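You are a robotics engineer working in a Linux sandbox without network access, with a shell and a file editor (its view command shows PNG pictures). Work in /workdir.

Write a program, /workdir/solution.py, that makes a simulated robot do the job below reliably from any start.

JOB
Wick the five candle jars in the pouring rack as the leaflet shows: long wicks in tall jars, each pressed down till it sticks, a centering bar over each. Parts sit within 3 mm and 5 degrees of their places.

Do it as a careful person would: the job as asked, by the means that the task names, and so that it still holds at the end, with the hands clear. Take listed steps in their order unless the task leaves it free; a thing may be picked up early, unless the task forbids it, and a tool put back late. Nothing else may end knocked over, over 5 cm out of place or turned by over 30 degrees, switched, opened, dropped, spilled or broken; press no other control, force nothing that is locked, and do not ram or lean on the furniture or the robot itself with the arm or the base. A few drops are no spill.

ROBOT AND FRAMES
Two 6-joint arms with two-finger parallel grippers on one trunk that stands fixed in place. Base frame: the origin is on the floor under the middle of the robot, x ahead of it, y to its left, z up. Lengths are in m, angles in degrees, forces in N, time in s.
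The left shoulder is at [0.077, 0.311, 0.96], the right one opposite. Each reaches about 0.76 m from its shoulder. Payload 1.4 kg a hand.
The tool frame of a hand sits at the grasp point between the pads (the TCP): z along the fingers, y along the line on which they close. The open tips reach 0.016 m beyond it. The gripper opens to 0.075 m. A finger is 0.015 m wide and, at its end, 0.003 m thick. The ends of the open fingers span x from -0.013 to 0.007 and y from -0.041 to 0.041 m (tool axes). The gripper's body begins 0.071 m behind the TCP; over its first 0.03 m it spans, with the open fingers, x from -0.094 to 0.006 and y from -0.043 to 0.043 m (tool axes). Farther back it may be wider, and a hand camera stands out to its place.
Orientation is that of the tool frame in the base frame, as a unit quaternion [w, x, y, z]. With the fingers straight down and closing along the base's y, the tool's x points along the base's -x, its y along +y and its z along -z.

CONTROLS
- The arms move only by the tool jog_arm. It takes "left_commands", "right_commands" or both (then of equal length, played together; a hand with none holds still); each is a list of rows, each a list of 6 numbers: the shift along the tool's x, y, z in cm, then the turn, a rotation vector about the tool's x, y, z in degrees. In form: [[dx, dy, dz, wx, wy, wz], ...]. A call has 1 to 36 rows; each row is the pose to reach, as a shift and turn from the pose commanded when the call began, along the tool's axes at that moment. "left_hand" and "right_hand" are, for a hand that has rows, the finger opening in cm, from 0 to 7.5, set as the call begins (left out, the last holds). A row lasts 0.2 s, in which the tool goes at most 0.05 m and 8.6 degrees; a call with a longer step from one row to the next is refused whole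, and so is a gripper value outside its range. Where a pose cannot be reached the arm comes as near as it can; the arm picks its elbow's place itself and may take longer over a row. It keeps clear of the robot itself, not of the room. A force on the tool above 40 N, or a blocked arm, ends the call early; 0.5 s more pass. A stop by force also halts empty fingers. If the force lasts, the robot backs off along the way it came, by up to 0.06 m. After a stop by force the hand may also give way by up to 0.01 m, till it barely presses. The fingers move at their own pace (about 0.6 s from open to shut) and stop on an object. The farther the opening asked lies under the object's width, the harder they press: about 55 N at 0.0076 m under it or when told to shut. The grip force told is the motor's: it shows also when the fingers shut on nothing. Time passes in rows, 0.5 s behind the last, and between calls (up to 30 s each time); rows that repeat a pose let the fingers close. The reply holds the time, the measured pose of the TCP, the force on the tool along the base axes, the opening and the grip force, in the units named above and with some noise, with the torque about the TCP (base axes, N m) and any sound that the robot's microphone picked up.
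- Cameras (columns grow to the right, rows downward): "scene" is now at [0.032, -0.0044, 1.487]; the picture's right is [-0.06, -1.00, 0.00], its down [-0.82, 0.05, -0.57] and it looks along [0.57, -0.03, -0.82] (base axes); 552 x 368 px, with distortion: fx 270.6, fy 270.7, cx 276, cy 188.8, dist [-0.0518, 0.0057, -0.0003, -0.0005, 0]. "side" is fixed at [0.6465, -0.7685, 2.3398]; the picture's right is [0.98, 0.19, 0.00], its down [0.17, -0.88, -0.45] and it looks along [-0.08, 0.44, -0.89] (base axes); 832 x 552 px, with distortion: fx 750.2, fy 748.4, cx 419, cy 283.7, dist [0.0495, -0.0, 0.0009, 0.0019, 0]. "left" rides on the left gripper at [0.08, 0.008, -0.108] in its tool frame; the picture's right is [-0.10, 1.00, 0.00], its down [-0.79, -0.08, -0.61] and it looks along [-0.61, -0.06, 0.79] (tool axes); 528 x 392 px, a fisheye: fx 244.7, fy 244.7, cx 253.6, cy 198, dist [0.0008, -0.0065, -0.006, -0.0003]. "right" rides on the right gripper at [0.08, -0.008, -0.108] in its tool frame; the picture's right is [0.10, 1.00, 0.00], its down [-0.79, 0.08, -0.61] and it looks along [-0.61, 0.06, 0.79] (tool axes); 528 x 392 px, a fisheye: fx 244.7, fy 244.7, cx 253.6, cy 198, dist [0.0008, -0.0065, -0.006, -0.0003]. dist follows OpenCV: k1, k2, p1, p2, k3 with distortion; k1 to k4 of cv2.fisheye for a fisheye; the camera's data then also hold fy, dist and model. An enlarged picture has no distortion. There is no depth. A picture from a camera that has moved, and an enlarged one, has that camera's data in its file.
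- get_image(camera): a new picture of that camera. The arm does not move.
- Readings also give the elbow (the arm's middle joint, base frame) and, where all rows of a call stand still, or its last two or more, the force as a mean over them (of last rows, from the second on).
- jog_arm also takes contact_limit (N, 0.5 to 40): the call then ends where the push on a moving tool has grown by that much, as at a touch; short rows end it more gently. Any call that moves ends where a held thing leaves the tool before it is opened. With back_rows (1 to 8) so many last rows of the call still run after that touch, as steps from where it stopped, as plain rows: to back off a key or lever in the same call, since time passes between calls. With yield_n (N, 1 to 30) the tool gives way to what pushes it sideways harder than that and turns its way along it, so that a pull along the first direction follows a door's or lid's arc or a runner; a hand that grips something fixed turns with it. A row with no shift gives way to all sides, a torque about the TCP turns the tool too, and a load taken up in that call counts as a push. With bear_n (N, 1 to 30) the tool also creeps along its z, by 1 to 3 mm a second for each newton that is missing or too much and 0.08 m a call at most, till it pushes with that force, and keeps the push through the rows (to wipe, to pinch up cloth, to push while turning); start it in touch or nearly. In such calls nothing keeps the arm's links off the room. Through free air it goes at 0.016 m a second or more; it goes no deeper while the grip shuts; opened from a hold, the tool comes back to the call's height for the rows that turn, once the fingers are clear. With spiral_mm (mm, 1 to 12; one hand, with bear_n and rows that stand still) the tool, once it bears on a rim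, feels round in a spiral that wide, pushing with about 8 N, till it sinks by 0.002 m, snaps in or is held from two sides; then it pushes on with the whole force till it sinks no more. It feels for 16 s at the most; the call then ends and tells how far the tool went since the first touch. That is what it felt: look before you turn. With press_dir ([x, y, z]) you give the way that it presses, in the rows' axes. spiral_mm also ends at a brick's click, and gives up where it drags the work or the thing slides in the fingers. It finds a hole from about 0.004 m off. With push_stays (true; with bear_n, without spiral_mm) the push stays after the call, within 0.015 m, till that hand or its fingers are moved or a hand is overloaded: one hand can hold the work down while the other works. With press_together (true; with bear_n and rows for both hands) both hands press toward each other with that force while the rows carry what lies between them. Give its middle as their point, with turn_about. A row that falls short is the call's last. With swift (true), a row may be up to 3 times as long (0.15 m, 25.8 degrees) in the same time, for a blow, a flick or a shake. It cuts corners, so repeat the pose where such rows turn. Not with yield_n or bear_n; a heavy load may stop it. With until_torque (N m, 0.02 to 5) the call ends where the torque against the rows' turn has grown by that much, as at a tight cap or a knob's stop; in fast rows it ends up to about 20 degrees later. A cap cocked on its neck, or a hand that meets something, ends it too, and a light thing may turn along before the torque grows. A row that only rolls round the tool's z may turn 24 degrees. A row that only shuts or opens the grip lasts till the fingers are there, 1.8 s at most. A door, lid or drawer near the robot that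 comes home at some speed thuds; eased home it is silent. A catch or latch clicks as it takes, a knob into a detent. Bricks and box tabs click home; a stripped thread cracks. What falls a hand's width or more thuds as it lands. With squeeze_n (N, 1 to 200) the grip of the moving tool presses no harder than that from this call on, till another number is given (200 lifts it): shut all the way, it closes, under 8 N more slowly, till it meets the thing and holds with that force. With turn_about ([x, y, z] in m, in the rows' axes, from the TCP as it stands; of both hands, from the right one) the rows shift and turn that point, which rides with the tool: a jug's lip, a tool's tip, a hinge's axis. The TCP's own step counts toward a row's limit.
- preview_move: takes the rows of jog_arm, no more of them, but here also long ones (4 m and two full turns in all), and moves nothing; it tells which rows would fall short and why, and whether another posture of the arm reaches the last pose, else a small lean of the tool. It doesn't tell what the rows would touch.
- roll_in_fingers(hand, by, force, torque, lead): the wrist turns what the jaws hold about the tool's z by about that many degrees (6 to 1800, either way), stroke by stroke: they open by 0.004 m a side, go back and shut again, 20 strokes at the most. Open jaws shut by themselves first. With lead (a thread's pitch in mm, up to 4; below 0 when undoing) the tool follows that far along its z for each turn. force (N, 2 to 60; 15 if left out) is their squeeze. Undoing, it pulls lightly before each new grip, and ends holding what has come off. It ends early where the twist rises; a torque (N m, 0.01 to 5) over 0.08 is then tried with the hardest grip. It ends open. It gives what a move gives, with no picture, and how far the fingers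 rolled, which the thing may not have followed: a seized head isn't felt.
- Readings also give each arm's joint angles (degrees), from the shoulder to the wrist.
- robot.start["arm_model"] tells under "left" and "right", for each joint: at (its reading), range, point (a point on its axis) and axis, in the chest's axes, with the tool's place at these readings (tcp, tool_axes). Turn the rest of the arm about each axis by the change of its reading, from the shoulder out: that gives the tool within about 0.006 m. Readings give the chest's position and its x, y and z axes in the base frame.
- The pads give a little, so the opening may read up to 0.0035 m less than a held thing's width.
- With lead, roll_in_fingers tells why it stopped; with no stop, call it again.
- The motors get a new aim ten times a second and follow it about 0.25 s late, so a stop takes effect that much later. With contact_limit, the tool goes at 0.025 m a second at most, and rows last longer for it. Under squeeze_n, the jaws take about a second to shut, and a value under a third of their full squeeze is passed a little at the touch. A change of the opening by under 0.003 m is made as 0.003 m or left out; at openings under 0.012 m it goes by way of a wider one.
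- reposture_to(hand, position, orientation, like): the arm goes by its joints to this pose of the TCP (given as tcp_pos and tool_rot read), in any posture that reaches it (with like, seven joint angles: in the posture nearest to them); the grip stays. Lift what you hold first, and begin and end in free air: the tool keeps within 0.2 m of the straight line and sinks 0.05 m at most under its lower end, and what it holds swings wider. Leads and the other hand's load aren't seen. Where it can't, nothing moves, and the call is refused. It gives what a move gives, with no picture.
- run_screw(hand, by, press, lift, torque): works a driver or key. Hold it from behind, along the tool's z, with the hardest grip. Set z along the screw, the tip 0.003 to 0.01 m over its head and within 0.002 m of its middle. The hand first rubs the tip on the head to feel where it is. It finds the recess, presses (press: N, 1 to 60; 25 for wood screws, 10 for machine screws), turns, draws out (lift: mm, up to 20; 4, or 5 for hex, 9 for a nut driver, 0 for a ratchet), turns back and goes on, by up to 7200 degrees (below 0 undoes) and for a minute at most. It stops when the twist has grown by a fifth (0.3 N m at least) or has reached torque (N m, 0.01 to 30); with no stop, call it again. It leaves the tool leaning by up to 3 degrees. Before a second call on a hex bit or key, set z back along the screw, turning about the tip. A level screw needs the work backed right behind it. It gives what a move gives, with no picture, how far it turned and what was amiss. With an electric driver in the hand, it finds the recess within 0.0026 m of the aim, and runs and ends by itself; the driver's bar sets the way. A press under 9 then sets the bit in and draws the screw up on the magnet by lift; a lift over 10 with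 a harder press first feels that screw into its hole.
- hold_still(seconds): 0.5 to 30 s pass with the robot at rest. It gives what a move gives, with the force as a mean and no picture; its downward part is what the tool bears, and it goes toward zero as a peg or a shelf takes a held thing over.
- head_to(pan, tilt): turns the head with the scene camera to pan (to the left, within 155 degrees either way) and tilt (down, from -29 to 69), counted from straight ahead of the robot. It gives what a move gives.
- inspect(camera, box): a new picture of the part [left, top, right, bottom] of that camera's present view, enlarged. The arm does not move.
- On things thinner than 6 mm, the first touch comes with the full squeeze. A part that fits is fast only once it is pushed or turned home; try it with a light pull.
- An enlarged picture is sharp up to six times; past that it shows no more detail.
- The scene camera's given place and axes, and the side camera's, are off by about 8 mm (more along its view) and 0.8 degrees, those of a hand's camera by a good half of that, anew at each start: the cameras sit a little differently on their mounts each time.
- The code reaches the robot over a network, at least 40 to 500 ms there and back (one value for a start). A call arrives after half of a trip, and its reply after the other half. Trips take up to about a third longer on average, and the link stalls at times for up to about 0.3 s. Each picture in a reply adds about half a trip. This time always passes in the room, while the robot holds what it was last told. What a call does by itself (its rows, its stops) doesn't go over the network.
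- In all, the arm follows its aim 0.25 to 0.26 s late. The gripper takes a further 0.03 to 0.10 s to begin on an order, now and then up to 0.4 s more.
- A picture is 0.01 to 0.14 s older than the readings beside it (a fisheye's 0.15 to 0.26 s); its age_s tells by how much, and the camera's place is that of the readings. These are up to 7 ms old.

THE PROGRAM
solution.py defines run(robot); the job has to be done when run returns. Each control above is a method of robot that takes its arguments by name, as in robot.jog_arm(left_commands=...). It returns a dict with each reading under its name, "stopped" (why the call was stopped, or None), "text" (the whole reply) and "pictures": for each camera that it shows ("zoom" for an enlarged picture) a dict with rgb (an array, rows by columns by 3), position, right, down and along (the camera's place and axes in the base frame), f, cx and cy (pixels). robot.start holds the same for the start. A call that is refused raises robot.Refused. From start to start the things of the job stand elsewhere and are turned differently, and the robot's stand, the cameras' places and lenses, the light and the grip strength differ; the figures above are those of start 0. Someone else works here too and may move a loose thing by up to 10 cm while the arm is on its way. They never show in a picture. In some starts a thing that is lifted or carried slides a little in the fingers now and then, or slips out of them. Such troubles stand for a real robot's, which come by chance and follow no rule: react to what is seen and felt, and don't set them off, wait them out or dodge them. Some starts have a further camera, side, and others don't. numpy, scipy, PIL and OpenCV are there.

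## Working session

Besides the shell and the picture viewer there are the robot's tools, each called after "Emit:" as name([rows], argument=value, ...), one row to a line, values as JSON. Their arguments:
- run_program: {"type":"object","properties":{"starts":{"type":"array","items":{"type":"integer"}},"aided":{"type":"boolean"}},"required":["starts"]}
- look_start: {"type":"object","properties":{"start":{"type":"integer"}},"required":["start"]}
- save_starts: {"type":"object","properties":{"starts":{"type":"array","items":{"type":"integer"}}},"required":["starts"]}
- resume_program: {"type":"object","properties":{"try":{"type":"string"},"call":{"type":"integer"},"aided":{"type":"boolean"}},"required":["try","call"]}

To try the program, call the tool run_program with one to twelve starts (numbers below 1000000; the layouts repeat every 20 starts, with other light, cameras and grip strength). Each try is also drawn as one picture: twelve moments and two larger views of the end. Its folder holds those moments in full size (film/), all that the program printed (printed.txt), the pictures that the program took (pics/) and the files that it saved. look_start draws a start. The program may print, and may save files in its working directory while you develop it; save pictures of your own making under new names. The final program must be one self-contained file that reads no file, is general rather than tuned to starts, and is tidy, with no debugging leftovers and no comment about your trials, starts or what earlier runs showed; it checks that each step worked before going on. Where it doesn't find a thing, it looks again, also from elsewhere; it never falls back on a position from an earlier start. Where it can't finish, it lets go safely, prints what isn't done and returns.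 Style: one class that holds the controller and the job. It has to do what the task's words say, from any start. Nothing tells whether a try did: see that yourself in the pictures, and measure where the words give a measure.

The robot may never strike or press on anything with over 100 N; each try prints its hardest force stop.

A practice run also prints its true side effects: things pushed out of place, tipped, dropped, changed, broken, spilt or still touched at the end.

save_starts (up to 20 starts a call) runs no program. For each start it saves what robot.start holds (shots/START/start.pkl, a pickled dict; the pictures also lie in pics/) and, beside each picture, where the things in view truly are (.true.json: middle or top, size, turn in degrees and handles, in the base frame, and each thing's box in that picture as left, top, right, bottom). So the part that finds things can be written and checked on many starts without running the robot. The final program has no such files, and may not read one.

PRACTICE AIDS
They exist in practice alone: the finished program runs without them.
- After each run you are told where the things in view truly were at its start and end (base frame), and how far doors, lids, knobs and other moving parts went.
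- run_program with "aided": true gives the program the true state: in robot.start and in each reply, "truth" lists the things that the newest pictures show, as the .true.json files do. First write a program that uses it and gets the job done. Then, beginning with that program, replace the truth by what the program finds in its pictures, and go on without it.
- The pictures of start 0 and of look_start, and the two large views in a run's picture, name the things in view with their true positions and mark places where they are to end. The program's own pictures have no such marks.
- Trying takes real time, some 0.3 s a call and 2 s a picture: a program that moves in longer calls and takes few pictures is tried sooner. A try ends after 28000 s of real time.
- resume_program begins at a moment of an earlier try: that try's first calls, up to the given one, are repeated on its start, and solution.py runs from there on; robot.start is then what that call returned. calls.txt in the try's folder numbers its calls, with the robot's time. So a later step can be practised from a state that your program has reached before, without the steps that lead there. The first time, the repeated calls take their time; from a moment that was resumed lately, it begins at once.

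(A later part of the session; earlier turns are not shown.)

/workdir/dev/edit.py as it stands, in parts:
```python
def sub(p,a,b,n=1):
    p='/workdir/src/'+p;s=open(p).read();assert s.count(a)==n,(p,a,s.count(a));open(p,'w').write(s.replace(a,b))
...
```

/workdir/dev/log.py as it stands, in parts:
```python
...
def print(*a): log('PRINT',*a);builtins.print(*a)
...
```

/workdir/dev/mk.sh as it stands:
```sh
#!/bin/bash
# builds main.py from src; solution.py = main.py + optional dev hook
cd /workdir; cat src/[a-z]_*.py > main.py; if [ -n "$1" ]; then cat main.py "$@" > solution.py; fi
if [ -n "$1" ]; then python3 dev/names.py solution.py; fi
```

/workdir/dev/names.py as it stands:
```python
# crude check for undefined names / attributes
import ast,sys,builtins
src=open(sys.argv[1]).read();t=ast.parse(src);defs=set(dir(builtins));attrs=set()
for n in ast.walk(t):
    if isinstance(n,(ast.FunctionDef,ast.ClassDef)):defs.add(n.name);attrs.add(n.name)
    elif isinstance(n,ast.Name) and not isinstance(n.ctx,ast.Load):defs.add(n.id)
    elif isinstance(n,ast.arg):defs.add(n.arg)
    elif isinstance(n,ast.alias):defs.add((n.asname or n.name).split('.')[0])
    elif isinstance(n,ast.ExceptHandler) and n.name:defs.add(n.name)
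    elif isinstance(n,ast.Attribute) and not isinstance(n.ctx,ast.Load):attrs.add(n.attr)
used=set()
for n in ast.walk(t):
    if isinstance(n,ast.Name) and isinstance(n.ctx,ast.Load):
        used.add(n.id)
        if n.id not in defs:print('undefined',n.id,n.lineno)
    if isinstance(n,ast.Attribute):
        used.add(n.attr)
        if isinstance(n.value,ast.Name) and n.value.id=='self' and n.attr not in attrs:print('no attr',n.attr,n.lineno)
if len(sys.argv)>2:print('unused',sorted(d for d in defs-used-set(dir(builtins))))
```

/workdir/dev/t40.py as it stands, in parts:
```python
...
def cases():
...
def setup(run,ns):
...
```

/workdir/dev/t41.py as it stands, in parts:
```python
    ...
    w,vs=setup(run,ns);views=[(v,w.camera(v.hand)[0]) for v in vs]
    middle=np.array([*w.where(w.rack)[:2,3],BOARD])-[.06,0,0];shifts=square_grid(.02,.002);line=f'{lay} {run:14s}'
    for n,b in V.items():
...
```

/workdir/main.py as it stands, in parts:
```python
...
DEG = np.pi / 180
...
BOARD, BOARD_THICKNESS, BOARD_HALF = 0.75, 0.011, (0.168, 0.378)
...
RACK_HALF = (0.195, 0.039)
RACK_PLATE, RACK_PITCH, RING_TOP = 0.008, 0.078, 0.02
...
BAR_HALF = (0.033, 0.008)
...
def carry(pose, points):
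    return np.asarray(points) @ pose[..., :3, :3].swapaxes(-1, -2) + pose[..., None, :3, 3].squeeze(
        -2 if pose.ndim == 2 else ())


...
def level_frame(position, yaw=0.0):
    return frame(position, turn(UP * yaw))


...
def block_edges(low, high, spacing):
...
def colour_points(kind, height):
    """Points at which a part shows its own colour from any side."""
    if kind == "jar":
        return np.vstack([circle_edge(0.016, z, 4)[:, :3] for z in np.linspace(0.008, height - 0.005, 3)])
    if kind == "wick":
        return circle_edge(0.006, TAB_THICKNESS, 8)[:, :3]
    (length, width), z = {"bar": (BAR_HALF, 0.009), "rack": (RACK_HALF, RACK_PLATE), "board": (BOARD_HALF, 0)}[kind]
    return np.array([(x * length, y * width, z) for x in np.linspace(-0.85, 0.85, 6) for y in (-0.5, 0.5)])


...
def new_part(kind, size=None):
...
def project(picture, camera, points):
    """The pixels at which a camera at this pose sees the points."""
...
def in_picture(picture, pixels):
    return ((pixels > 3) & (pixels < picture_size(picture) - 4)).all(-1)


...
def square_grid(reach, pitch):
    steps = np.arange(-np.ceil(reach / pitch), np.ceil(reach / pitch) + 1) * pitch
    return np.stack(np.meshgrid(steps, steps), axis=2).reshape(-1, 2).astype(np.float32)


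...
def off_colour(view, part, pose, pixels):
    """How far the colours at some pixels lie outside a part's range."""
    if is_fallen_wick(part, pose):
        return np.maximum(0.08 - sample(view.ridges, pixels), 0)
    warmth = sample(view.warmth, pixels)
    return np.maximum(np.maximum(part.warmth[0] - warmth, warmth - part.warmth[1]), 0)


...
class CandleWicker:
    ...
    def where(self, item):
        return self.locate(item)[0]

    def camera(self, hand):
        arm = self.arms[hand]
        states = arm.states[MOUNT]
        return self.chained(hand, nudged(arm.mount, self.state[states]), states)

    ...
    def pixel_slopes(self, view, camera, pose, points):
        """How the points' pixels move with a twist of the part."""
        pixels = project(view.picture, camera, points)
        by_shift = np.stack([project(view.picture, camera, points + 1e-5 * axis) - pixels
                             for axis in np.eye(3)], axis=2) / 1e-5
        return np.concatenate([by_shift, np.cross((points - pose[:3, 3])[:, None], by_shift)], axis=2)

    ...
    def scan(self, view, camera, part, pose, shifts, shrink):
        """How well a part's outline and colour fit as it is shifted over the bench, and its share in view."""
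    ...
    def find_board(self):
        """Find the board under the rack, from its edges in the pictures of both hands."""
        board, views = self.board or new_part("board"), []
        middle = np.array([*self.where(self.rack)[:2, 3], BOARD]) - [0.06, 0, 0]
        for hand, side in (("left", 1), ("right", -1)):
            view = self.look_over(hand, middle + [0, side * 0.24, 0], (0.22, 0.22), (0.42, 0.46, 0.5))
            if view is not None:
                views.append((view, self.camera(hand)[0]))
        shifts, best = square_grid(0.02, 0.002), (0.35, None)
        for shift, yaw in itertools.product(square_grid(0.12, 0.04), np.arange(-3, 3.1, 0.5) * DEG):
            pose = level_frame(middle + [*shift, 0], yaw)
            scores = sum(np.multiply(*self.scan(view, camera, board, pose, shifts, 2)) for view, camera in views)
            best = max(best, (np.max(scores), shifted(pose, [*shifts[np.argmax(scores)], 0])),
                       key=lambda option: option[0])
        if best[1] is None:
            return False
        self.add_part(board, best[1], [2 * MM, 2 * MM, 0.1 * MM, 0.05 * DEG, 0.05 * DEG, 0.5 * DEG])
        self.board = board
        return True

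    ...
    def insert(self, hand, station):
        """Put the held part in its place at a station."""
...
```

```bash
cd /workdir && export OMP_NUM_THREADS=1 && cat > dev/t42.py <<'E'
import sys;sys.path[:0]=['dev','.']
from t40 import *
def ring(inset,pitch=.03):
    h=np.array(BOARD_HALF)-inset
    return np.vstack(block_edges((*-h,0),(*h,1),pitch)[:8])[:,:3][lambda_(h,pitch)] if 0 else np.vstack([e[:,:3] for e in block_edges((*-h,0),(*h,1),pitch) if not e[:,2].any()])
b0=new_part('board');b1=new_part('board');b1.swatch=ring(.008)
def colour(w,v,c,pose,pts,shifts):
    P=carry(pose,pts);mv=w.pixel_slopes(v,c,pose,P)[:,:,:2].astype(np.float32)
    px=project(v.picture,c,P)[:,None].astype(np.float32)+shifts@mv.swapaxes(1,2)
    return ((off_colour(v,b0,pose,px)==0)&in_picture(v.picture,px)).mean(0)
k,N=int(sys.argv[1]),int(sys.argv[2]);res={};IN,OUT=ring(.008),ring(-.008)
for i,(lay,run,ns,old) in enumerate(cases()):
    if i%N!=k:continue
    w,vs=setup(run,ns);views=[(v,w.camera(v.hand)[0]) for v in vs]
    middle=np.array([*w.where(w.rack)[:2,3],BOARD])-[.06,0,0];shifts=square_grid(.02,.002);line=f'{lay} {run:14s}'
    rows=[]
    for shift,yaw in itertools.product(square_grid(.12,.04),np.arange(-3,3.1,.5)*DEG):
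        pose=level_frame(middle+[*shift,0],yaw)
        a=[np.multiply(*w.scan(v,c,b1,pose,shifts,2)) for v,c in views]
        ci=[colour(w,v,c,pose,IN,shifts) for v,c in views];co=[colour(w,v,c,pose,OUT,shifts) for v,c in views]
        rows.append(np.c_[shifts+shift-[.06,0],np.full(len(shifts),yaw/DEG),sum(a),sum(ci),sum(co)])
    R=np.vstack(rows)
    for n,S in(('r',R[:,3]),('c',R[:,4]-R[:,5]),('rc',R[:,3]*(R[:,4]-R[:,5]))):
        j=S.argmax();best=R[j];far=S[np.abs(R[:,:2]-best[:2]).max(1)>.025].max()
        line+=f' | {n} {best[0]*1000:4.0f} {best[1]*1000:4.0f} {best[2]:4.1f} {S[j]:.2f} r{far/S[j]:.2f}'
    print(line,flush=True)
E
(python dev/t42.py 0 2 > /tmp/b0.txt 2>&1 & python dev/t42.py 1 2 > /tmp/b1.txt 2>&1; wait); cat /tmp/b0.txt /tmp/b1.txt | sort -n | cut -c1-170
```

```text
0 017_start20    | r  -70   34  0.0 0.68 r0.76 | c  -72   46  0.5 0.85 r0.89 | rc  -70   34  0.0 0.57 r0.65
0 019_start400   | r  -70   36 -0.5 0.89 r0.73 | c  -66   34 -0.5 1.19 r0.77 | rc  -68   38 -0.5 1.03 r0.55
1 016_start1     | r  -58    4 -0.5 1.26 r0.74 | c  -56    4 -0.5 1.56 r0.78 | rc  -58    4 -0.5 1.93 r0.58
1 017_start41    | r  -58    2 -0.5 1.29 r0.73 | c  -56    0 -1.0 1.50 r0.74 | rc  -58    2 -1.0 1.86 r0.53
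1 018_start101   | r  -60    2 -1.0 1.38 r0.74 | c  -56   -2 -0.5 1.67 r0.72 | rc  -60    2 -0.5 2.27 r0.53
1 019_start561   | r  -60    0 -0.5 1.09 r0.81 | c  -60   10 -0.5 1.31 r0.78 | rc  -60   -2 -0.5 1.37 r0.67
1 020_start861   | r  -58    2 -0.5 1.31 r0.73 | c  -56    0 -0.5 1.63 r0.76 | rc  -58    2 -0.5 2.12 r0.55
2 016_start2     | r  -60    0  0.0 1.01 r0.85 | c  -60   -2 -0.5 1.41 r0.75 | rc  -60    0  0.0 1.41 r0.52
2 018_start122   | r  -64    4  0.5 1.03 r0.83 | c  -62   -2  0.0 1.40 r0.76 | rc  -62    4  0.0 1.37 r0.54
2 020_start642   | r  -64    2  0.5 1.05 r0.85 | c  -58    0  0.5 1.47 r0.73 | rc  -60    0  0.0 1.51 r0.50
2 021_start1062  | r  -60    0  0.0 1.08 r0.81 | c  -58   -2  0.0 1.45 r0.76 | rc  -60    0  0.0 1.52 r0.53
2 021_start642   | r  -64    2  0.5 1.08 r0.83 | c  -58   -2  0.0 1.47 r0.73 | rc  -58    0  0.5 1.48 r0.49
3 016_start3     | r  -98   28  0.5 0.96 r0.73 | c  -96   28  1.0 1.30 r0.77 | rc  -96   28  1.0 1.19 r0.51
3 018_start143   | r  -98   24  0.5 0.72 r0.73 | c  -98   24  1.0 0.83 r0.74 | rc  -98   24  1.0 0.58 r0.54
3 020_start663   | r  -98   26  0.5 0.79 r0.75 | c -102   24  1.5 0.99 r0.77 | rc  -98   26  0.5 0.73 r0.54
3 021_start943   | r -100   24  0.5 0.68 r0.74 | c -102   24  1.0 0.76 r0.70 | rc -102   24  1.0 0.51 r0.50
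4 017_start64    | r  -62    0  1.5 1.10 r0.79 | c  -58    4  1.5 1.46 r0.80 | rc  -58    2  1.0 1.54 r0.58
4 018_start164   | r  -58    2  1.0 1.08 r0.82 | c  -52    2  1.0 1.33 r0.76 | rc  -58    2  1.0 1.33 r0.51
4 020_start684   | r  -58    2  1.0 1.08 r0.79 | c  -54    4  0.5 1.37 r0.77 | rc  -56    2  1.0 1.35 r0.53
4 021_start964   | r  -58    0  1.0 1.10 r0.74 | c  -58    0  1.0 1.31 r0.71 | rc  -58    0  1.0 1.44 r0.47
5 016_start5     | r  -60    2  0.0 1.14 r0.75 | c  -58    0 -0.5 1.46 r0.73 | rc  -60    0  0.0 1.62 r0.53
5 017_start25    | r  -62    2  0.5 0.68 r0.83 | c  -58    6  0.5 1.05 r0.83 | rc  -58    2  0.5 0.66 r0.59
5 018_start185   | r  -60    4  0.5 1.13 r0.75 | c  -64    8  0.5 1.45 r0.78 | rc  -60    4  0.0 1.59 r0.56
5 020_start705   | r  -60    4  0.0 1.14 r0.72 | c  -62    8  0.0 1.49 r0.73 | rc  -60    4  0.0 1.62 r0.52
5 021_start905   | r  -60    2  0.5 1.04 r0.73 | c  -64    6  0.5 1.43 r0.77 | rc  -60    4  0.0 1.39 r0.56
6 016_start6     | r -122    0  0.0 0.72 r0.74 | c -122    0  1.0 0.91 r0.66 | rc -122    0  0.5 0.60 r0.43
6 018_start206   | r -120   -2  0.0 0.61 r0.68 | c -118    2  0.0 0.82 r0.60 | rc -120    0  0.0 0.47 r0.40
6 020_start726   | r -120   -2  0.0 0.70 r0.67 | c -120   -4  0.0 0.81 r0.63 | rc -120   -2  0.0 0.55 r0.37
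7 016_start7     | r  -88   28  1.0 0.86 r0.80 | c  -88   28  2.0 1.14 r0.78 | rc  -88   30  2.0 0.98 r0.62
7 017_start27    | r  -88   34  1.5 1.19 r0.72 | c  -86   28  0.5 1.55 r0.71 | rc  -88   34  1.0 1.76 r0.51
7 018_start227   | r  -88   30  1.5 0.95 r0.81 | c  -88   26  1.5 1.24 r0.79 | rc  -88   30  1.5 1.16 r0.63
7 019_start587   | r  -88   30  1.0 0.93 r0.80 | c  -88   28  1.5 1.19 r0.78 | rc  -88   30  1.0 1.08 r0.61
7 020_start827   | r  -88   32  1.0 1.24 r0.73 | c  -84   28  1.0 1.55 r0.71 | rc  -88   32  1.0 1.85 r0.53
8 016_start8     | r  -60   -2  0.0 0.89 r0.75 | c  -58   -2  0.0 1.24 r0.75 | rc  -58   -2  0.0 1.07 r0.54
8 018_start248   | r  -60   -2  0.0 0.81 r0.80 | c  -58   -4 -0.5 1.12 r0.78 | rc  -58   -4 -0.5 0.88 r0.58
8 019_start608   | r  -62   -4  0.0 0.79 r0.80 | c  -62   -4  0.0 1.07 r0.83 | rc  -62   -4  0.0 0.85 r0.65
8 020_start848   | r  -60   -4  0.0 0.81 r0.78 | c  -60   -4  0.0 1.17 r0.77 | rc  -60   -4  0.0 0.95 r0.58
8 021_start1048  | r  -60   -2  0.0 0.84 r0.83 | c  -56   -2  0.0 1.17 r0.77 | rc  -58   -2  0.0 0.94 r0.53
9 016_start9     | r  -58    2  0.0 0.93 r0.71 | c  -60    6  0.5 1.41 r0.78 | rc  -58    2  0.0 1.26 r0.48
9 018_start269   | r  -60    0  0.5 0.93 r0.71 | c  -58   -2  1.5 1.37 r0.73 | rc  -58    2  0.5 1.24 r0.44
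9 019_start629   | r  -60    0  0.5 1.00 r0.72 | c  -54    0  0.5 1.48 r0.70 | rc  -56    0  0.5 1.35 r0.44
10 016_start10    | r  -58    2  0.0 1.09 r0.67 | c  -56    2 -0.5 1.47 r0.69 | rc  -58    2  0.0 1.58 r0.45
10 017_start50    | r  -58    2 -0.5 0.91 r0.73 | c  -62    4  0.0 1.35 r0.75 | rc  -62    4  0.0 1.18 r0.55
10 018_start290   | r  -58    2 -0.5 1.03 r0.69 | c  -60    0 -0.5 1.37 r0.71 | rc  -60    2 -0.5 1.41 r0.48
10 020_start750   | r  -58    2  0.0 0.93 r0.71 | c  -58   -2  0.0 1.31 r0.72 | rc  -58    2  0.0 1.21 r0.46
10 021_start1010  | r  -58    2  0.0 1.00 r0.71 | c  -58    0 -0.5 1.48 r0.69 | rc  -58    0 -0.5 1.38 r0.51
11 019_start411   | r -104    0  0.5 0.75 r0.83 | c -102   -6  0.5 1.07 r0.70 | rc -104   -6  0.5 0.79 r0.51
11 021_start971   | r -104    0  0.5 0.80 r0.78 | c -104   -6  1.5 1.04 r0.67 | rc -104   -6  1.0 0.79 r0.49
12 017_start92    | r -120   38  0.0 0.51 r0.82 | c -124   40 -1.0 0.70 r0.71 | rc -120   38  0.0 0.35 r0.44
12 019_start432   | r -120   38  0.0 0.81 r0.68 | c -116   38 -0.5 1.12 r0.68 | rc -118   38  0.0 0.81 r0.45
12 020_start812   | r -120   38  0.0 0.76 r0.71 | c -114   40 -0.5 1.11 r0.64 | rc -118   38  0.0 0.75 r0.46
13 016_start13    | r  -58    0  0.5 0.92 r0.73 | c  -58    0  1.0 1.29 r0.77 | rc  -58    0  0.5 1.14 r0.52
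13 017_start33    | r  -58    2  0.0 0.98 r0.70 | c  -52    2  0.0 1.37 r0.79 | rc  -58    2  0.0 1.23 r0.55
13 019_start453   | r  -60    0  0.0 0.85 r0.79 | c  -60   -4  0.5 1.26 r0.75 | rc  -60    0  0.0 1.05 r0.51
13 021_start1033  | r  -58    0  0.5 0.88 r0.74 | c  -58   -4  0.0 1.25 r0.81 | rc  -60    0  0.0 1.07 r0.57
14 016_start14    | r  -78   18 -0.5 0.71 r0.76 | c  -76   16  0.0 1.06 r0.73 | rc  -76   16  0.0 0.73 r0.48
14 019_start474   | r  -74   18 -0.5 0.65 r0.75 | c  -72   20 -1.0 0.93 r0.74 | rc  -74   18 -0.5 0.60 r0.54
14 021_start994   | r  -76   18 -0.5 0.71 r0.71 | c  -72   20 -0.5 1.07 r0.72 | rc  -76   18 -0.5 0.74 r0.48
15 016_start15    | r  -58    2  0.0 0.95 r0.77 | c  -58    2  0.5 1.28 r0.75 | rc  -58    2 -0.5 1.18 r0.59
15 019_start495   | r  -58    2  0.0 0.87 r0.71 | c  -54    0 -0.5 1.21 r0.80 | rc  -58    2  0.0 1.04 r0.56
16 017_start76    | r  -58    2  0.0 1.26 r0.73 | c  -58    6  0.0 1.60 r0.70 | rc  -58    2  0.0 1.99 r0.50
16 018_start316   | r  -58    2  0.0 1.37 r0.72 | c  -56    0  0.0 1.59 r0.72 | rc  -58    2  0.0 2.15 r0.50
16 020_start776   | r  -60    2  0.5 1.18 r0.75 | c  -60    8  1.0 1.50 r0.74 | rc  -60    4 -0.5 1.74 r0.54
16 021_start936   | r  -58    2  0.0 1.31 r0.71 | c  -58    6  1.0 1.57 r0.69 | rc  -58    2  0.0 1.95 r0.49
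17 017_start17    | r  -56    0 -0.5 1.30 r0.80 | c  -54    0 -0.5 1.58 r0.74 | rc  -56    0 -0.5 2.03 r0.56
17 019_start517   | r  -58    2 -0.5 1.14 r0.79 | c  -58    0  0.0 1.32 r0.71 | rc  -60    2 -0.5 1.48 r0.57
18 017_start18    | r  -58    0  0.5 0.94 r0.78 | c  -58    2  1.0 1.22 r0.81 | rc  -60   -4  1.0 1.12 r0.62
18 019_start538   | r  -58   -2  0.5 0.95 r0.78 | c  -60   -6  1.5 1.27 r0.75 | rc  -60   -4  1.0 1.17 r0.58
18 021_start918   | r  -60   -2  1.0 0.87 r0.78 | c  -56   -4  0.5 1.12 r0.80 | rc  -58   -4  1.0 0.90 r0.61
19 017_start19    | r  -88   16  0.0 0.89 r0.75 | c  -86   10  0.5 1.21 r0.71 | rc  -88   16  0.0 1.01 r0.55
19 018_start339   | r  -88   20  0.5 0.85 r0.76 | c  -86   16  0.0 1.18 r0.76 | rc  -88   20  0.5 0.98 r0.57
19 020_start799   | r  -88   14  0.0 0.81 r0.78 | c  -86   14  0.0 1.17 r0.75 | rc  -88   14  0.0 0.94 r0.56
```

```bash
cd /workdir && export OMP_NUM_THREADS=1 && cp -r src src_021 && python - <<'E'
import sys;sys.path.insert(0,'dev')
from edit import *
sub('a_head.py','''    (length, width), z = {"bar": (BAR_HALF, 0.009), "rack": (RACK_HALF, RACK_PLATE), "board": (BOARD_HALF, 0)}[kind]
''','''    if kind == "board":         # just inside its rim, where a board that is taken to lie elsewhere would not show
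        half = np.array(BOARD_HALF) - 0.008
        return np.vstack([edge[:, :3] for edge in block_edges((*-half, 0), (*half, 1), 0.03) if not edge[:, 2].any()])
    (length, width), z = {"bar": (BAR_HALF, 0.009), "rack": (RACK_HALF, RACK_PLATE)}[kind]
''')
sub('f_find.py','square_grid(0.02, 0.002), (0.35, None)','square_grid(0.02, 0.002), (0.28, None)')
E
bash dev/mk.sh; awk 'length>120' main.py; (python dev/t40.py 0 2 new > /tmp/b0.txt 2>&1 & python dev/t40.py 1 2 new > /tmp/b1.txt 2>&1; wait); cat /tmp/b0.txt /tmp/b1.txt | sort -n | awk '{printf "%s:%s%s%s%s%s ", $1,$5=="True"?"":"FAIL",$6,$7,$8~/]/?$8:"",""} END{print ""}'
```

```text
0:[-70.34.] 0:[-70.36.] 1:[-58.4.] 1:[-58.2.] 1:[-60.2.] 1:[-60.0.] 1:[-58.2.] 2:[-60.0.] 2:[-64.4.] 2:[-64.2.] 2:[-60.0.] 2:[-64.2.] 3:[-98.28.] 3:[-98.24.] 3:[-98.26.] 3:[-100.24.] 4:[-62.0.] 4:[-58.2.] 4:[-58.2.] 4:[-58.0.] 5:[-60.2.] 5:[-62.2.] 5:[-60.4.] 5:[-60.4.] 5:[-60.2.] 6:[-122.0.] 6:[-120.-2.] 6:[-120.-2.] 7:[-88.28.] 7:[-88.34.] 7:[-88.30.] 7:[-88.30.] 7:[-88.32.] 8:[-60.-2.] 8:[-60.-2.] 8:[-62.-4.] 8:[-60.-4.] 8:[-60.-2.] 9:[-58.2.] 9:[-60.0.] 9:[-60.0.] 10:[-58.2.] 10:[-58.2.] 10:[-58.2.] 10:[-58.2.] 10:[-58.2.] 11:[-104.0.] 11:[-104.0.] 12:[-120.38.] 12:[-120.38.] 12:[-120.38.] 13:[-58.0.] 13:[-58.2.] 13:[-60.0.] 13:[-58.0.] 14:[-78.18.] 14:[-74.18.] 14:[-76.18.] 15:[-58.2.] 15:[-58.2.] 16:[-58.2.] 16:[-58.2.] 16:[-60.2.] 16:[-58.2.] 17:[-56.0.] 17:[-58.2.] 18:[-58.0.] 18:[-58.-2.] 18:[-60.-2.] 19:[-88.16.] 19:[-88.20.] 19:[-88.14.] 
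```

```bash
cd /workdir && sed -n 1,300p src/a_head.py
```

```text
"""Wick five candle jars in the pouring rack: jars, then wicks, then centering bars.

One Kalman filter holds the reading errors of both arms, the mounts of the hand
cameras and the pose of every part. It is fed by fitting edge models of the parts
to enlarged hand-camera pictures. The filter's world frame is the base frame,
shifted so that the top of the work board lies exactly at z = BOARD.
"""
import copy
import itertools
import time
from collections import Counter
from types import SimpleNamespace

import cv2
import numpy as np
from scipy.ndimage import gaussian_filter1d
from scipy.spatial import ConvexHull, cKDTree
from scipy.spatial.transform import Rotation

HANDS = ("left", "right")
OTHER = {"left": "right", "right": "left"}
JOINTS = [0, 1, 3, 4, 5, 6]             # the six joints among the seven readings
UP = np.array([0.0, 0.0, 1.0])
MM = 0.001
DEG = np.pi / 180

# Sizes (m). Each part's origin is the middle of its foot (the board's, of its top), z up.
BOARD, BOARD_THICKNESS, BOARD_HALF = 0.75, 0.011, (0.168, 0.378)
TABLE = BOARD - BOARD_THICKNESS
RACK_HALF = (0.195, 0.039)
RACK_PLATE, RACK_PITCH, RING_TOP = 0.008, 0.078, 0.02
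RING_OUTER, RING_MOUTH, RING_INNER, RING_INNER_TOP = 0.0329, 0.0274, 0.0255, 0.018
JAR_RADIUS, JAR_WALL, JAR_FLOOR = 0.025, 0.0031, 0.009
RING_BEVEL, LIP_BEVEL, BASE_BEVEL, TIP_BEVEL = 0.0007, 0.0013, 0.002, 0.0008
RECESS_MOUTH, RECESS_RADIUS, RECESS_FLOOR = 0.0124, 0.0094, 0.006       # takes the wick's tab
JAR_HEIGHT = {"short": 0.048, "tall": 0.066}
JAR_WEIGHT = {"short": 1.0, "tall": 1.2}                                # N
WICK_HEIGHT = {"short": 0.074, "tall": 0.092}
WICK_RADIUS, TAB_RADIUS, TAB_THICKNESS = 0.0015, 0.009, 0.001
COLLAR_RADIUS, COLLAR_FOOT, COLLAR_TOP = 0.0026, 0.003, 0.006
BAR_HALF = (0.033, 0.008)
BAR_UNDERSIDE, BAR_TOP, BAR_HOLE, BAR_BEVEL = 0.005, 0.013, 0.00225, 0.00015
FOOT_INNER, FOOT_CHAMFER = 0.0259, 0.0014
KINDS = ("jar", "wick", "bar")          # in the order of the leaflet's steps
LEAFLET_ORDER = ("short", "tall", "short", "tall", "short")     # of the jars along the rack
ROLLS = {"jar": (0, 90, 180), "wick": (0, 96), "bar": (0, 90, 180)}     # tilts (degrees) at which they rest
STATION_ORDER = (0, 2, 4, 1, 3)         # low jars first: that leaves the hand most room
STAND_FRONT, STAND_TOP, SHOULDER_RADIUS = 0.16, 0.862, 0.06     # the robot's own body

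# The range of each thing's colour, as the logarithm of red over blue.
WARMTH = {"rack": (-0.25, 0.18), "board": (0.22, 0.75), "tall jar": (-1.6, -0.18), "short jar": (0.09, 0.42),
          "wick": (-0.25, 0.24), "bar": (0.58, 1.4)}
FAIR_FIT, SURE_FIT = 0.5, 0.75          # shares of a model's edges found in a picture
NUDGE, SLIDE = (2.5 * MM, 3 * DEG), (6 * MM, 10 * DEG)   # how far a part may move unnoticed
LENS_FIELD = np.array([205, 185])       # pixels about a hand camera's axis that are worth enlarging
OPEN_BY = 0.014                         # the open fingers' room around a part
PICK_RISE = 0.045                       # how far above a grip the hand waits and looks
LEAST_BEND = 18 * DEG                   # of an elbow
PRESS_FORCES = (5, 10, 14, 17, 20, 23, 26, 29)      # N, raised till a wick sticks
GIVE = 0.33 * MM                        # per N: how far a pressing hand bends beyond what its motors tell
SNAP, POP = "snap", "pop"               # the sounds of a wick that sticks, and of one that comes off
# How a part is lowered into the mouth of its seat: how far, in what steps, and how exactly.
ENTRY = {"jar": (MM, 3 * MM, 0.8 * MM), "wick": (3 * MM, 4 * MM, 1.2 * MM), "bar": (5 * MM, 1.5 * MM, 0.6 * MM)}
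PATIENCE = 7                            # failed tries at one step of the job
STOP_COST = 2.5                         # of putting a part down on the way

# A finger in the tool frame, its pad at y = 0: the edges that its hand's camera sees, and
# sections (z, x of its back, thickness) from the tip to the root.
FINGER_OUTER_EDGE = np.array([(5.44, 2.83, 15), (5.71, 7.69, -13.3), (5.73, 22.55, -49)]) * MM
FINGER_BACK_EDGE = np.array([(-17.85, 0.06, 0), (-45.1, 1.88, -30)]) * MM
FINGER_TIP_EDGE = np.array([(4.25, 0.6, 16), (4.25, 1.4, 16)]) * MM
FINGER_SECTIONS = np.array([(16.3, -4, 3), (-13.3, -31, 8), (-34, -51, 17), (-49, -88, 23),
                            (-73, -94, 24)]) * MM

# An arm's share of the filter's state, and how well each entry is known at first.
OFFSET, SAG, BASE, TIP, MOUNT, PLAY = (slice(0, 6), slice(6, 10), slice(10, 16),
                                       slice(16, 19), slice(19, 25), slice(25, 31))
PLAY_SPREAD = np.array([0.5 * MM] * 3 + [0.1 * DEG] * 3)
ARM_SPREAD = np.r_[np.array([1, 1.2, 1.2, 3, 2.5, 3]) * DEG, np.array([0.8, 1.0, 1.6, 2]) * DEG,
                   [12 * MM] * 3, [0.3 * DEG] * 3, [0.6 * MM] * 3,
                   [4.5 * MM] * 3, [0.5 * DEG] * 3, PLAY_SPREAD]
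STIFFNESS = np.array([80, 80, 80, 12, 10, 10])          # of the joints, N m per radian
USUAL_SAG = np.array([2.3, -2.0, 5.5, 6.5]) * DEG       # per metre of lever


# ---------------------------------------------------------------- geometry

def unit(v):
    return v / np.maximum(np.linalg.norm(v, axis=-1, keepdims=True), 1e-12)


def turn(vector):
    """The rotation matrix of a rotation vector."""
    return cv2.Rodrigues(np.asarray(vector, float))[0]


def frame(position=(0, 0, 0), rotation=None):
    pose = np.eye(4)
    pose[:3, 3] = position
    if rotation is not None:
        pose[:3, :3] = rotation
    return pose


def inverse(pose):
    return frame(-pose[:3, :3].T @ pose[:3, 3], pose[:3, :3].T)


def carry(pose, points):
    return np.asarray(points) @ pose[..., :3, :3].swapaxes(-1, -2) + pose[..., None, :3, 3].squeeze(
        -2 if pose.ndim == 2 else ())


def nudged(pose, twist):
    """A pose shifted, and turned about its own origin, along its parent's axes."""
    return frame(pose[:3, 3] + twist[:3], turn(twist[3:]) @ pose[:3, :3])


def shifted(poses, shift):
    poses = poses.copy()
    poses[..., :3, 3] += shift
    return poses


def twist_between(start, end):
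    rotation = Rotation.from_matrix(end[:3, :3] @ start[:3, :3].T)
    return np.r_[end[:3, 3] - start[:3, 3], rotation.as_rotvec()]


def between(start, end, shift, angle):
    """Poses on the straight way from start to end, in steps no longer than given."""
    twist = twist_between(start, end)
    count = int(max(np.linalg.norm(twist[:3]) / shift, np.linalg.norm(twist[3:]) / angle)) + 1
    return [nudged(start, twist * step / count) for step in range(1, count + 1)]


def waypoints(legs, extra):
    """Some of the poses of a path, and one more."""
    return sum(legs, [])[::-3] + [extra]


def capped(vector, length):
    return vector * min(1, length / max(np.linalg.norm(vector), 1e-12))


def lever(arm):
    """Maps a twist about one point to the same motion about a point `arm` away."""
    matrix = np.eye(6)
    matrix[:3, 3:] = np.cross(np.eye(3), arm).T
    return matrix


def twice(rotation):
    return np.kron(np.eye(2), rotation)


def tilt_of(pose):
    return np.arccos(np.clip(pose[2, 2], -1, 1))


def yaw_of(pose):
    return np.arctan2(pose[1, 0], pose[0, 0])


def level_frame(position, yaw=0.0):
    return frame(position, turn(UP * yaw))


def tool_frame(position, heading, lean):
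    """Fingers down, the camera looking along `heading`, the tips leaning that way by `lean`."""
    return frame(position, turn(UP * heading) @ turn([0, np.pi - lean, 0]))


def way_out(tool):
    """The direction nearest to up in which open fingers slide off what lies between them."""
    return unit(UP - tool[:3, 1] * tool[2, 1])


def extent(twist):
    """How far a twist shifts, and how far it turns."""
    return np.linalg.norm(twist.reshape(2, 3), axis=1)


def convex(corners):
    """A convex solid as its corners and bounding planes."""
    corners = np.array(corners, float)
    return corners, np.unique(ConvexHull(corners).equations.round(6), axis=0)


def block(xs, ys, zs):
    return convex(list(itertools.product(xs, ys, zs)))


def finger(side):
    return [convex([(x, side * y, z) for z, back, thickness in pair
                    for x in (back, 0.006) for y in (0, thickness)])
            for pair in zip(FINGER_SECTIONS, FINGER_SECTIONS[1:])]


FINGERS = {side: finger(side) for side in (-1, 1)}
PALM = [block((-0.094, 0.006), (-0.05, 0.05), (-0.101, -0.071)),
        block((-0.094, -0.010), (-0.036, 0.036), (-0.27, -0.101))]
CAMERA_BODY = [block((0.072, 0.106), (-0.022, 0.022), (-0.134, -0.100)),
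               block((-0.02, 0.08), (-0.014, 0.014), (-0.126, -0.108))]
BAR_BODY = block((-BAR_HALF[0], BAR_HALF[0]), (-BAR_HALF[1], BAR_HALF[1]), (BAR_UNDERSIDE, BAR_TOP))
BOARD_BODY = block((-BOARD_HALF[0], BOARD_HALF[0]), (-BOARD_HALF[1], BOARD_HALF[1]),
                   (-BOARD_THICKNESS, 0))
# Balls (x, y, z, radius) in the tool frame that cover a hand.
HAND_BALLS = np.array([(-0.01, 0, -0.015, 0.05), (-0.044, 0, -0.085, 0.08), (0.03, 0, -0.117, 0.03),
                       (0.09, 0, -0.117, 0.035), (-0.044, 0, -0.17, 0.055)])


def hand_solids(opening, camera=True):
    """The hand as (solid, its shift in the tool frame)."""
    solids = [(solid, np.array([0, side * opening / 2, 0]))
              for side in (-1, 1) for solid in FINGERS[side]]
    return solids + [(solid, np.zeros(3)) for solid in PALM + (CAMERA_BODY if camera else [])]


def hand_gaps(tools, opening, points, most=0.02):
    """How far, up to `most`, each of a stack of tool poses keeps the hand from the points."""
    gaps = np.full(len(tools), most)
    if len(tools) and len(points):
        points = points[cKDTree(tools[:, :3, 3]).query(points)[0] < 0.25]
        local = ((points - tools[:, None, :3, 3]) @ tools[:, :3, :3]).astype(np.float32)
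        which, near = np.nonzero(np.abs(local[..., 1]) < max(0.05, opening / 2 + 0.025) + most)
        local = local[which, near]
        for (corners, planes), shift in hand_solids(opening):
            boxed = ((local > corners.min(0) + shift - most)
                     & (local < corners.max(0) + shift + most)).all(1)
            outside = ((local[boxed] - shift) @ planes[:, :3].T + planes[:, 3]).max(1)
            np.minimum.at(gaps, which[boxed], outside)
    return gaps


def hand_corners(opening):
    return np.vstack([corners + shift for (corners, _), shift in hand_solids(opening)])


def hidden_by_solid(eye, points, planes, margin):
    """Which sight lines pass through a convex solid grown by `margin`."""
    start = planes[:, :3] @ eye + planes[:, 3] - margin
    rate = (points - eye) @ planes[:, :3].T
    rate[np.abs(rate) < 1e-12] = 1e-12
    crossing = -start / rate
    enter = np.where(rate < 0, crossing, 0).max(1)
    leave = np.where(rate > 0, crossing, 1).min(1)
    return np.maximum(enter, 0) < np.minimum(leave, 1)


def hidden_by_stand(eyes, points):
    """Which sight lines pass through the plate that the robot's arms stand on."""
    ahead = np.maximum(points[..., 0] - eyes[..., 0], 1e-6)
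    height = eyes[..., 2] + (points[..., 2] - eyes[..., 2]) * (STAND_FRONT - eyes[..., 0]) / ahead
    return (eyes[..., 0] < STAND_FRONT) & (height < STAND_TOP)


def hidden_by_tube(eye, points, inner, outer, low, high):
    """Which sight lines pass through the wall of an upright tube."""
    ray = points - eye
    rise = np.where(np.abs(ray[:, 2]) < 1e-9, 1e-9, ray[:, 2])
    ends = np.sort([(low - eye[2]) / rise, (high - eye[2]) / rise], axis=0)
    enter, leave = np.maximum(ends[0], 0), np.minimum(ends[1], 1)
    flat = ray[:, :2]
    nearest = np.clip(-(flat @ eye[:2]) / np.maximum((flat ** 2).sum(1), 1e-12), enter, leave)
    near, first, last = (np.linalg.norm(eye[:2] + t[:, None] * flat, axis=1)
                         for t in (nearest, enter, leave))
    return (enter < leave) & (near < outer) & (np.maximum(first, last) > inner)


def hidden_by_part(part, eye, points, own):
    """Which points (in the part's frame) the part hides; `own` for points on its own edges."""
    grow = -0.9 * MM if own else 0.7 * MM
    if part.kind == "jar":
        top = part.height + (-0.6 * MM if own else grow)
        return (hidden_by_tube(eye, points, JAR_RADIUS - JAR_WALL - grow, JAR_RADIUS + grow, MM, top)
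                | hidden_by_tube(eye, points, -1, JAR_RADIUS + grow, MM, RECESS_FLOOR - MM))
    if part.kind == "wick":
        return hidden_by_tube(eye, points, -1, WICK_RADIUS + grow, 0, part.height + grow)
    if part.kind == "bar":
        return hidden_by_solid(eye, points, BAR_BODY[1], -0.3 * MM if own else grow)
    if part.kind == "board":
        return hidden_by_solid(eye, points, BOARD_BODY[1], -3 * MM) & (np.abs(points[:, :2]) > BOARD_HALF).any(1)
    walls = ((RING_INNER, RING_INNER_TOP), (RING_MOUTH, RING_TOP))
    return np.any([hidden_by_tube(eye - seat, points - seat, inner - grow, RING_OUTER + grow, MM, top + grow / 2)
                   for seat in map(ring_seat, range(5)) for inner, top in walls], axis=0)


def ring_seat(index):
    return np.array([(index - 2) * RACK_PITCH, 0, 0])


# ---------------------------------------------------------------- edge models
# A row is a point, its tangent, the radius of the rounding whose outline is seen
# there, and two directions: the edge shows if the eye lies towards either of them.

def circle_edge(radius, z, count, rounding=0.0, outward=0.0, upward=1.0, middle=(0, 0, 0)):
    angle = (np.arange(count) + 0.5) * 2 * np.pi / count
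    radial = np.c_[np.cos(angle), np.sin(angle), 0 * angle]
    facing = outward * radial + upward * UP
```

```bash
cd /workdir && bash dev/mk.sh && cp main.py solution.py && python -c "import ast;ast.parse(open('solution.py').read());print('ok')" && wc -l solution.py && grep -n "open(\|pickle\|truth\|import os\|^class " solution.py; cat src/i_job.py
```

```text
ok
2373 solution.py
734:class CandleWicker:
965:        """Fit a part's edges from a pose that is within `reach` pixels of the truth."""

    # ------------------------------------------------------------ the job

    def fill(self, kind, station):
        """Bring a part to its place at a station, by way of the board where it needs another grip."""
        for _ in range(6):
            if not self.spares(kind, station):
                return
            move = self.plan_move(kind, station)
            if self.pick(move):
                if move.stop is None:
                    self.insert(move.hand, station)
                    print(f"the {move.part.name} is in place at ring {station + 1}")
                    return
                self.lift(move.hand)
                self.put_down(move.hand, move.stop)
        raise RuntimeError(f"no {kind} got to ring {station + 1}")

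    def empty_hand(self, hand):
        """Leave a held part in the seat that it has entered, or else put it on the board."""
        part = self.arms[hand].holding
        if not any(self.has_entered(part, station) for station in range(5)):
            self.lift(hand)
            for attitude in (np.eye(3), self.where(part)[:3, :3]):
                options = [(self.tool_for(hand, pose, 0.02)[0], pose) for pose in self.laid_down(part, attitude)]
                cost, pose = min(options, key=lambda option: option[0])
                if np.isfinite(cost) and self.failures["put down"] < 4:
                    self.failures["put down"] += 1
                    self.put_down(hand, pose, blind=self.failures["put down"] > 2)
                    self.failures["put down"] = 0
                    return
            pose = resting(part, self.where(part)[:3, :3], np.array([*self.where(part)[:2, 3], BOARD]))
            self.touch_down(self.new_task(hand, lambda rise: shifted(pose, UP * rise)))
        self.failures["put down"] = 0
        self.release(hand)

    def trace_fall(self):
        """See whether a part that slipped over its station has dropped into it; else it is lost."""
        part, self.fallen = self.fallen, None
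        for station, placed in enumerate(self.stations):
            if len(placed) == KINDS.index(part.kind):
                seat, pose = self.place_of(part.kind, station), self.where(part)
                if np.linalg.norm((seat - pose)[:2, 3]) < 0.025:
                    self.add_part(part, seat @ level_frame((0, 0, 0), yaw_of(inverse(seat) @ pose)),
                                  [4 * MM, 4 * MM, 3 * MM, 7 * DEG, 7 * DEG, 7 * DEG])
                    if self.confirm([part], 2)[0]:
                        return
        self.lose(part)

    def check_station(self, station):
        """Look whether all at a station is still in its place; what isn't has to be done again."""
        placed = self.stations[station]
        things = [self.rack, *placed.values()]
        found = self.confirm(things, 1)
        if not found[0]:
            self.find_rack()
        if not found[0] or not all(self.sits_well(part, station) for part in placed.values()):
            found = self.confirm(things, 2)
        fine = True
        for part, there in zip(things[1:], found[1:]):
            covered = part.kind != "bar" and "bar" in placed and found[-1]
            loose = part.kind == "wick" and station == self.doubted and self.sounds[-1:] == [POP]
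            fine = fine and (there or covered) and not loose and self.sits_well(part, station)
            if not fine:
                print(f"the {part.name} at ring {station + 1} is out of place")
                self.attach(placed.pop(part.kind), None)
                part.play = NUDGE
                if not there:
                    self.lose(part)
        return fine

    def put_right(self):
        """After a mishap: empty the hands, and find out where everything is."""
        for hand in HANDS:
            if self.arms[hand].holding is not None:
                self.empty_hand(hand)
        if self.attempt is not None:
            hand, self.attempt = self.attempt[0], None
            self.back_off(hand)
        if self.fallen is not None:
            self.trace_fall()
        if self.doubted is not None:
            self.check_station(self.doubted)
            self.doubted = None
        self.search()

    def next_step(self):
        """The kind and station of the next part to place, or None."""
        for (number, kind), station in itertools.product(enumerate(KINDS), STATION_ORDER):
            if (len(self.stations[station]) == number and self.failures[kind, station] < PATIENCE
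                    and self.spares(kind, station)):
                return kind, station
        return None

    def work(self):
        """Take step after step, till all is in place and checked or nothing more can be done."""
        surveyed, stage = False, KINDS[0]
        while self.failures[None] < 2 * PATIENCE:
            step = None
            try:
                if not surveyed:
                    self.survey()
                    surveyed = True
                self.put_right()
                step = self.next_step()
                if stage != (step and step[0]):     # before the leaflet's next step, look again for what is missing
                    stage = step and step[0]
                    self.given_up.clear()
                elif step is not None:
                    self.fill(*step)
                    self.attempt = None
                elif all([self.check_station(station) for station in range(5)]):
                    return
                else:
                    self.failures[None] += 2
            except (RuntimeError, ValueError, self.robot.Refused) as error:
                self.note_failure(step, error, 1 if surveyed else 5)

    def note_failure(self, step, error, weight):
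        print(error)
        self.failures[step] += weight
        if self.attempt is not None:
            self.mishaps.append(self.attempt)

    def finish(self):
        """Let go, clear the hands, and tell what isn't done."""
        for hand, _ in itertools.product(HANDS, range(4)):
            try:
                if self.arms[hand].holding is not None:
                    self.empty_hand(hand)
                self.park(hand)
            except (RuntimeError, ValueError, self.robot.Refused) as error:
                print(error)
        undone = [f"{kind} at ring {station + 1}" for kind in KINDS
                  for station, placed in enumerate(self.stations) if kind not in placed]
        print("Not done: " + ", ".join(undone) if undone else "All five jars are wicked and have their bars.")


def run(robot):
    wicker = CandleWicker(robot)
    wicker.work()
    wicker.finish()
```

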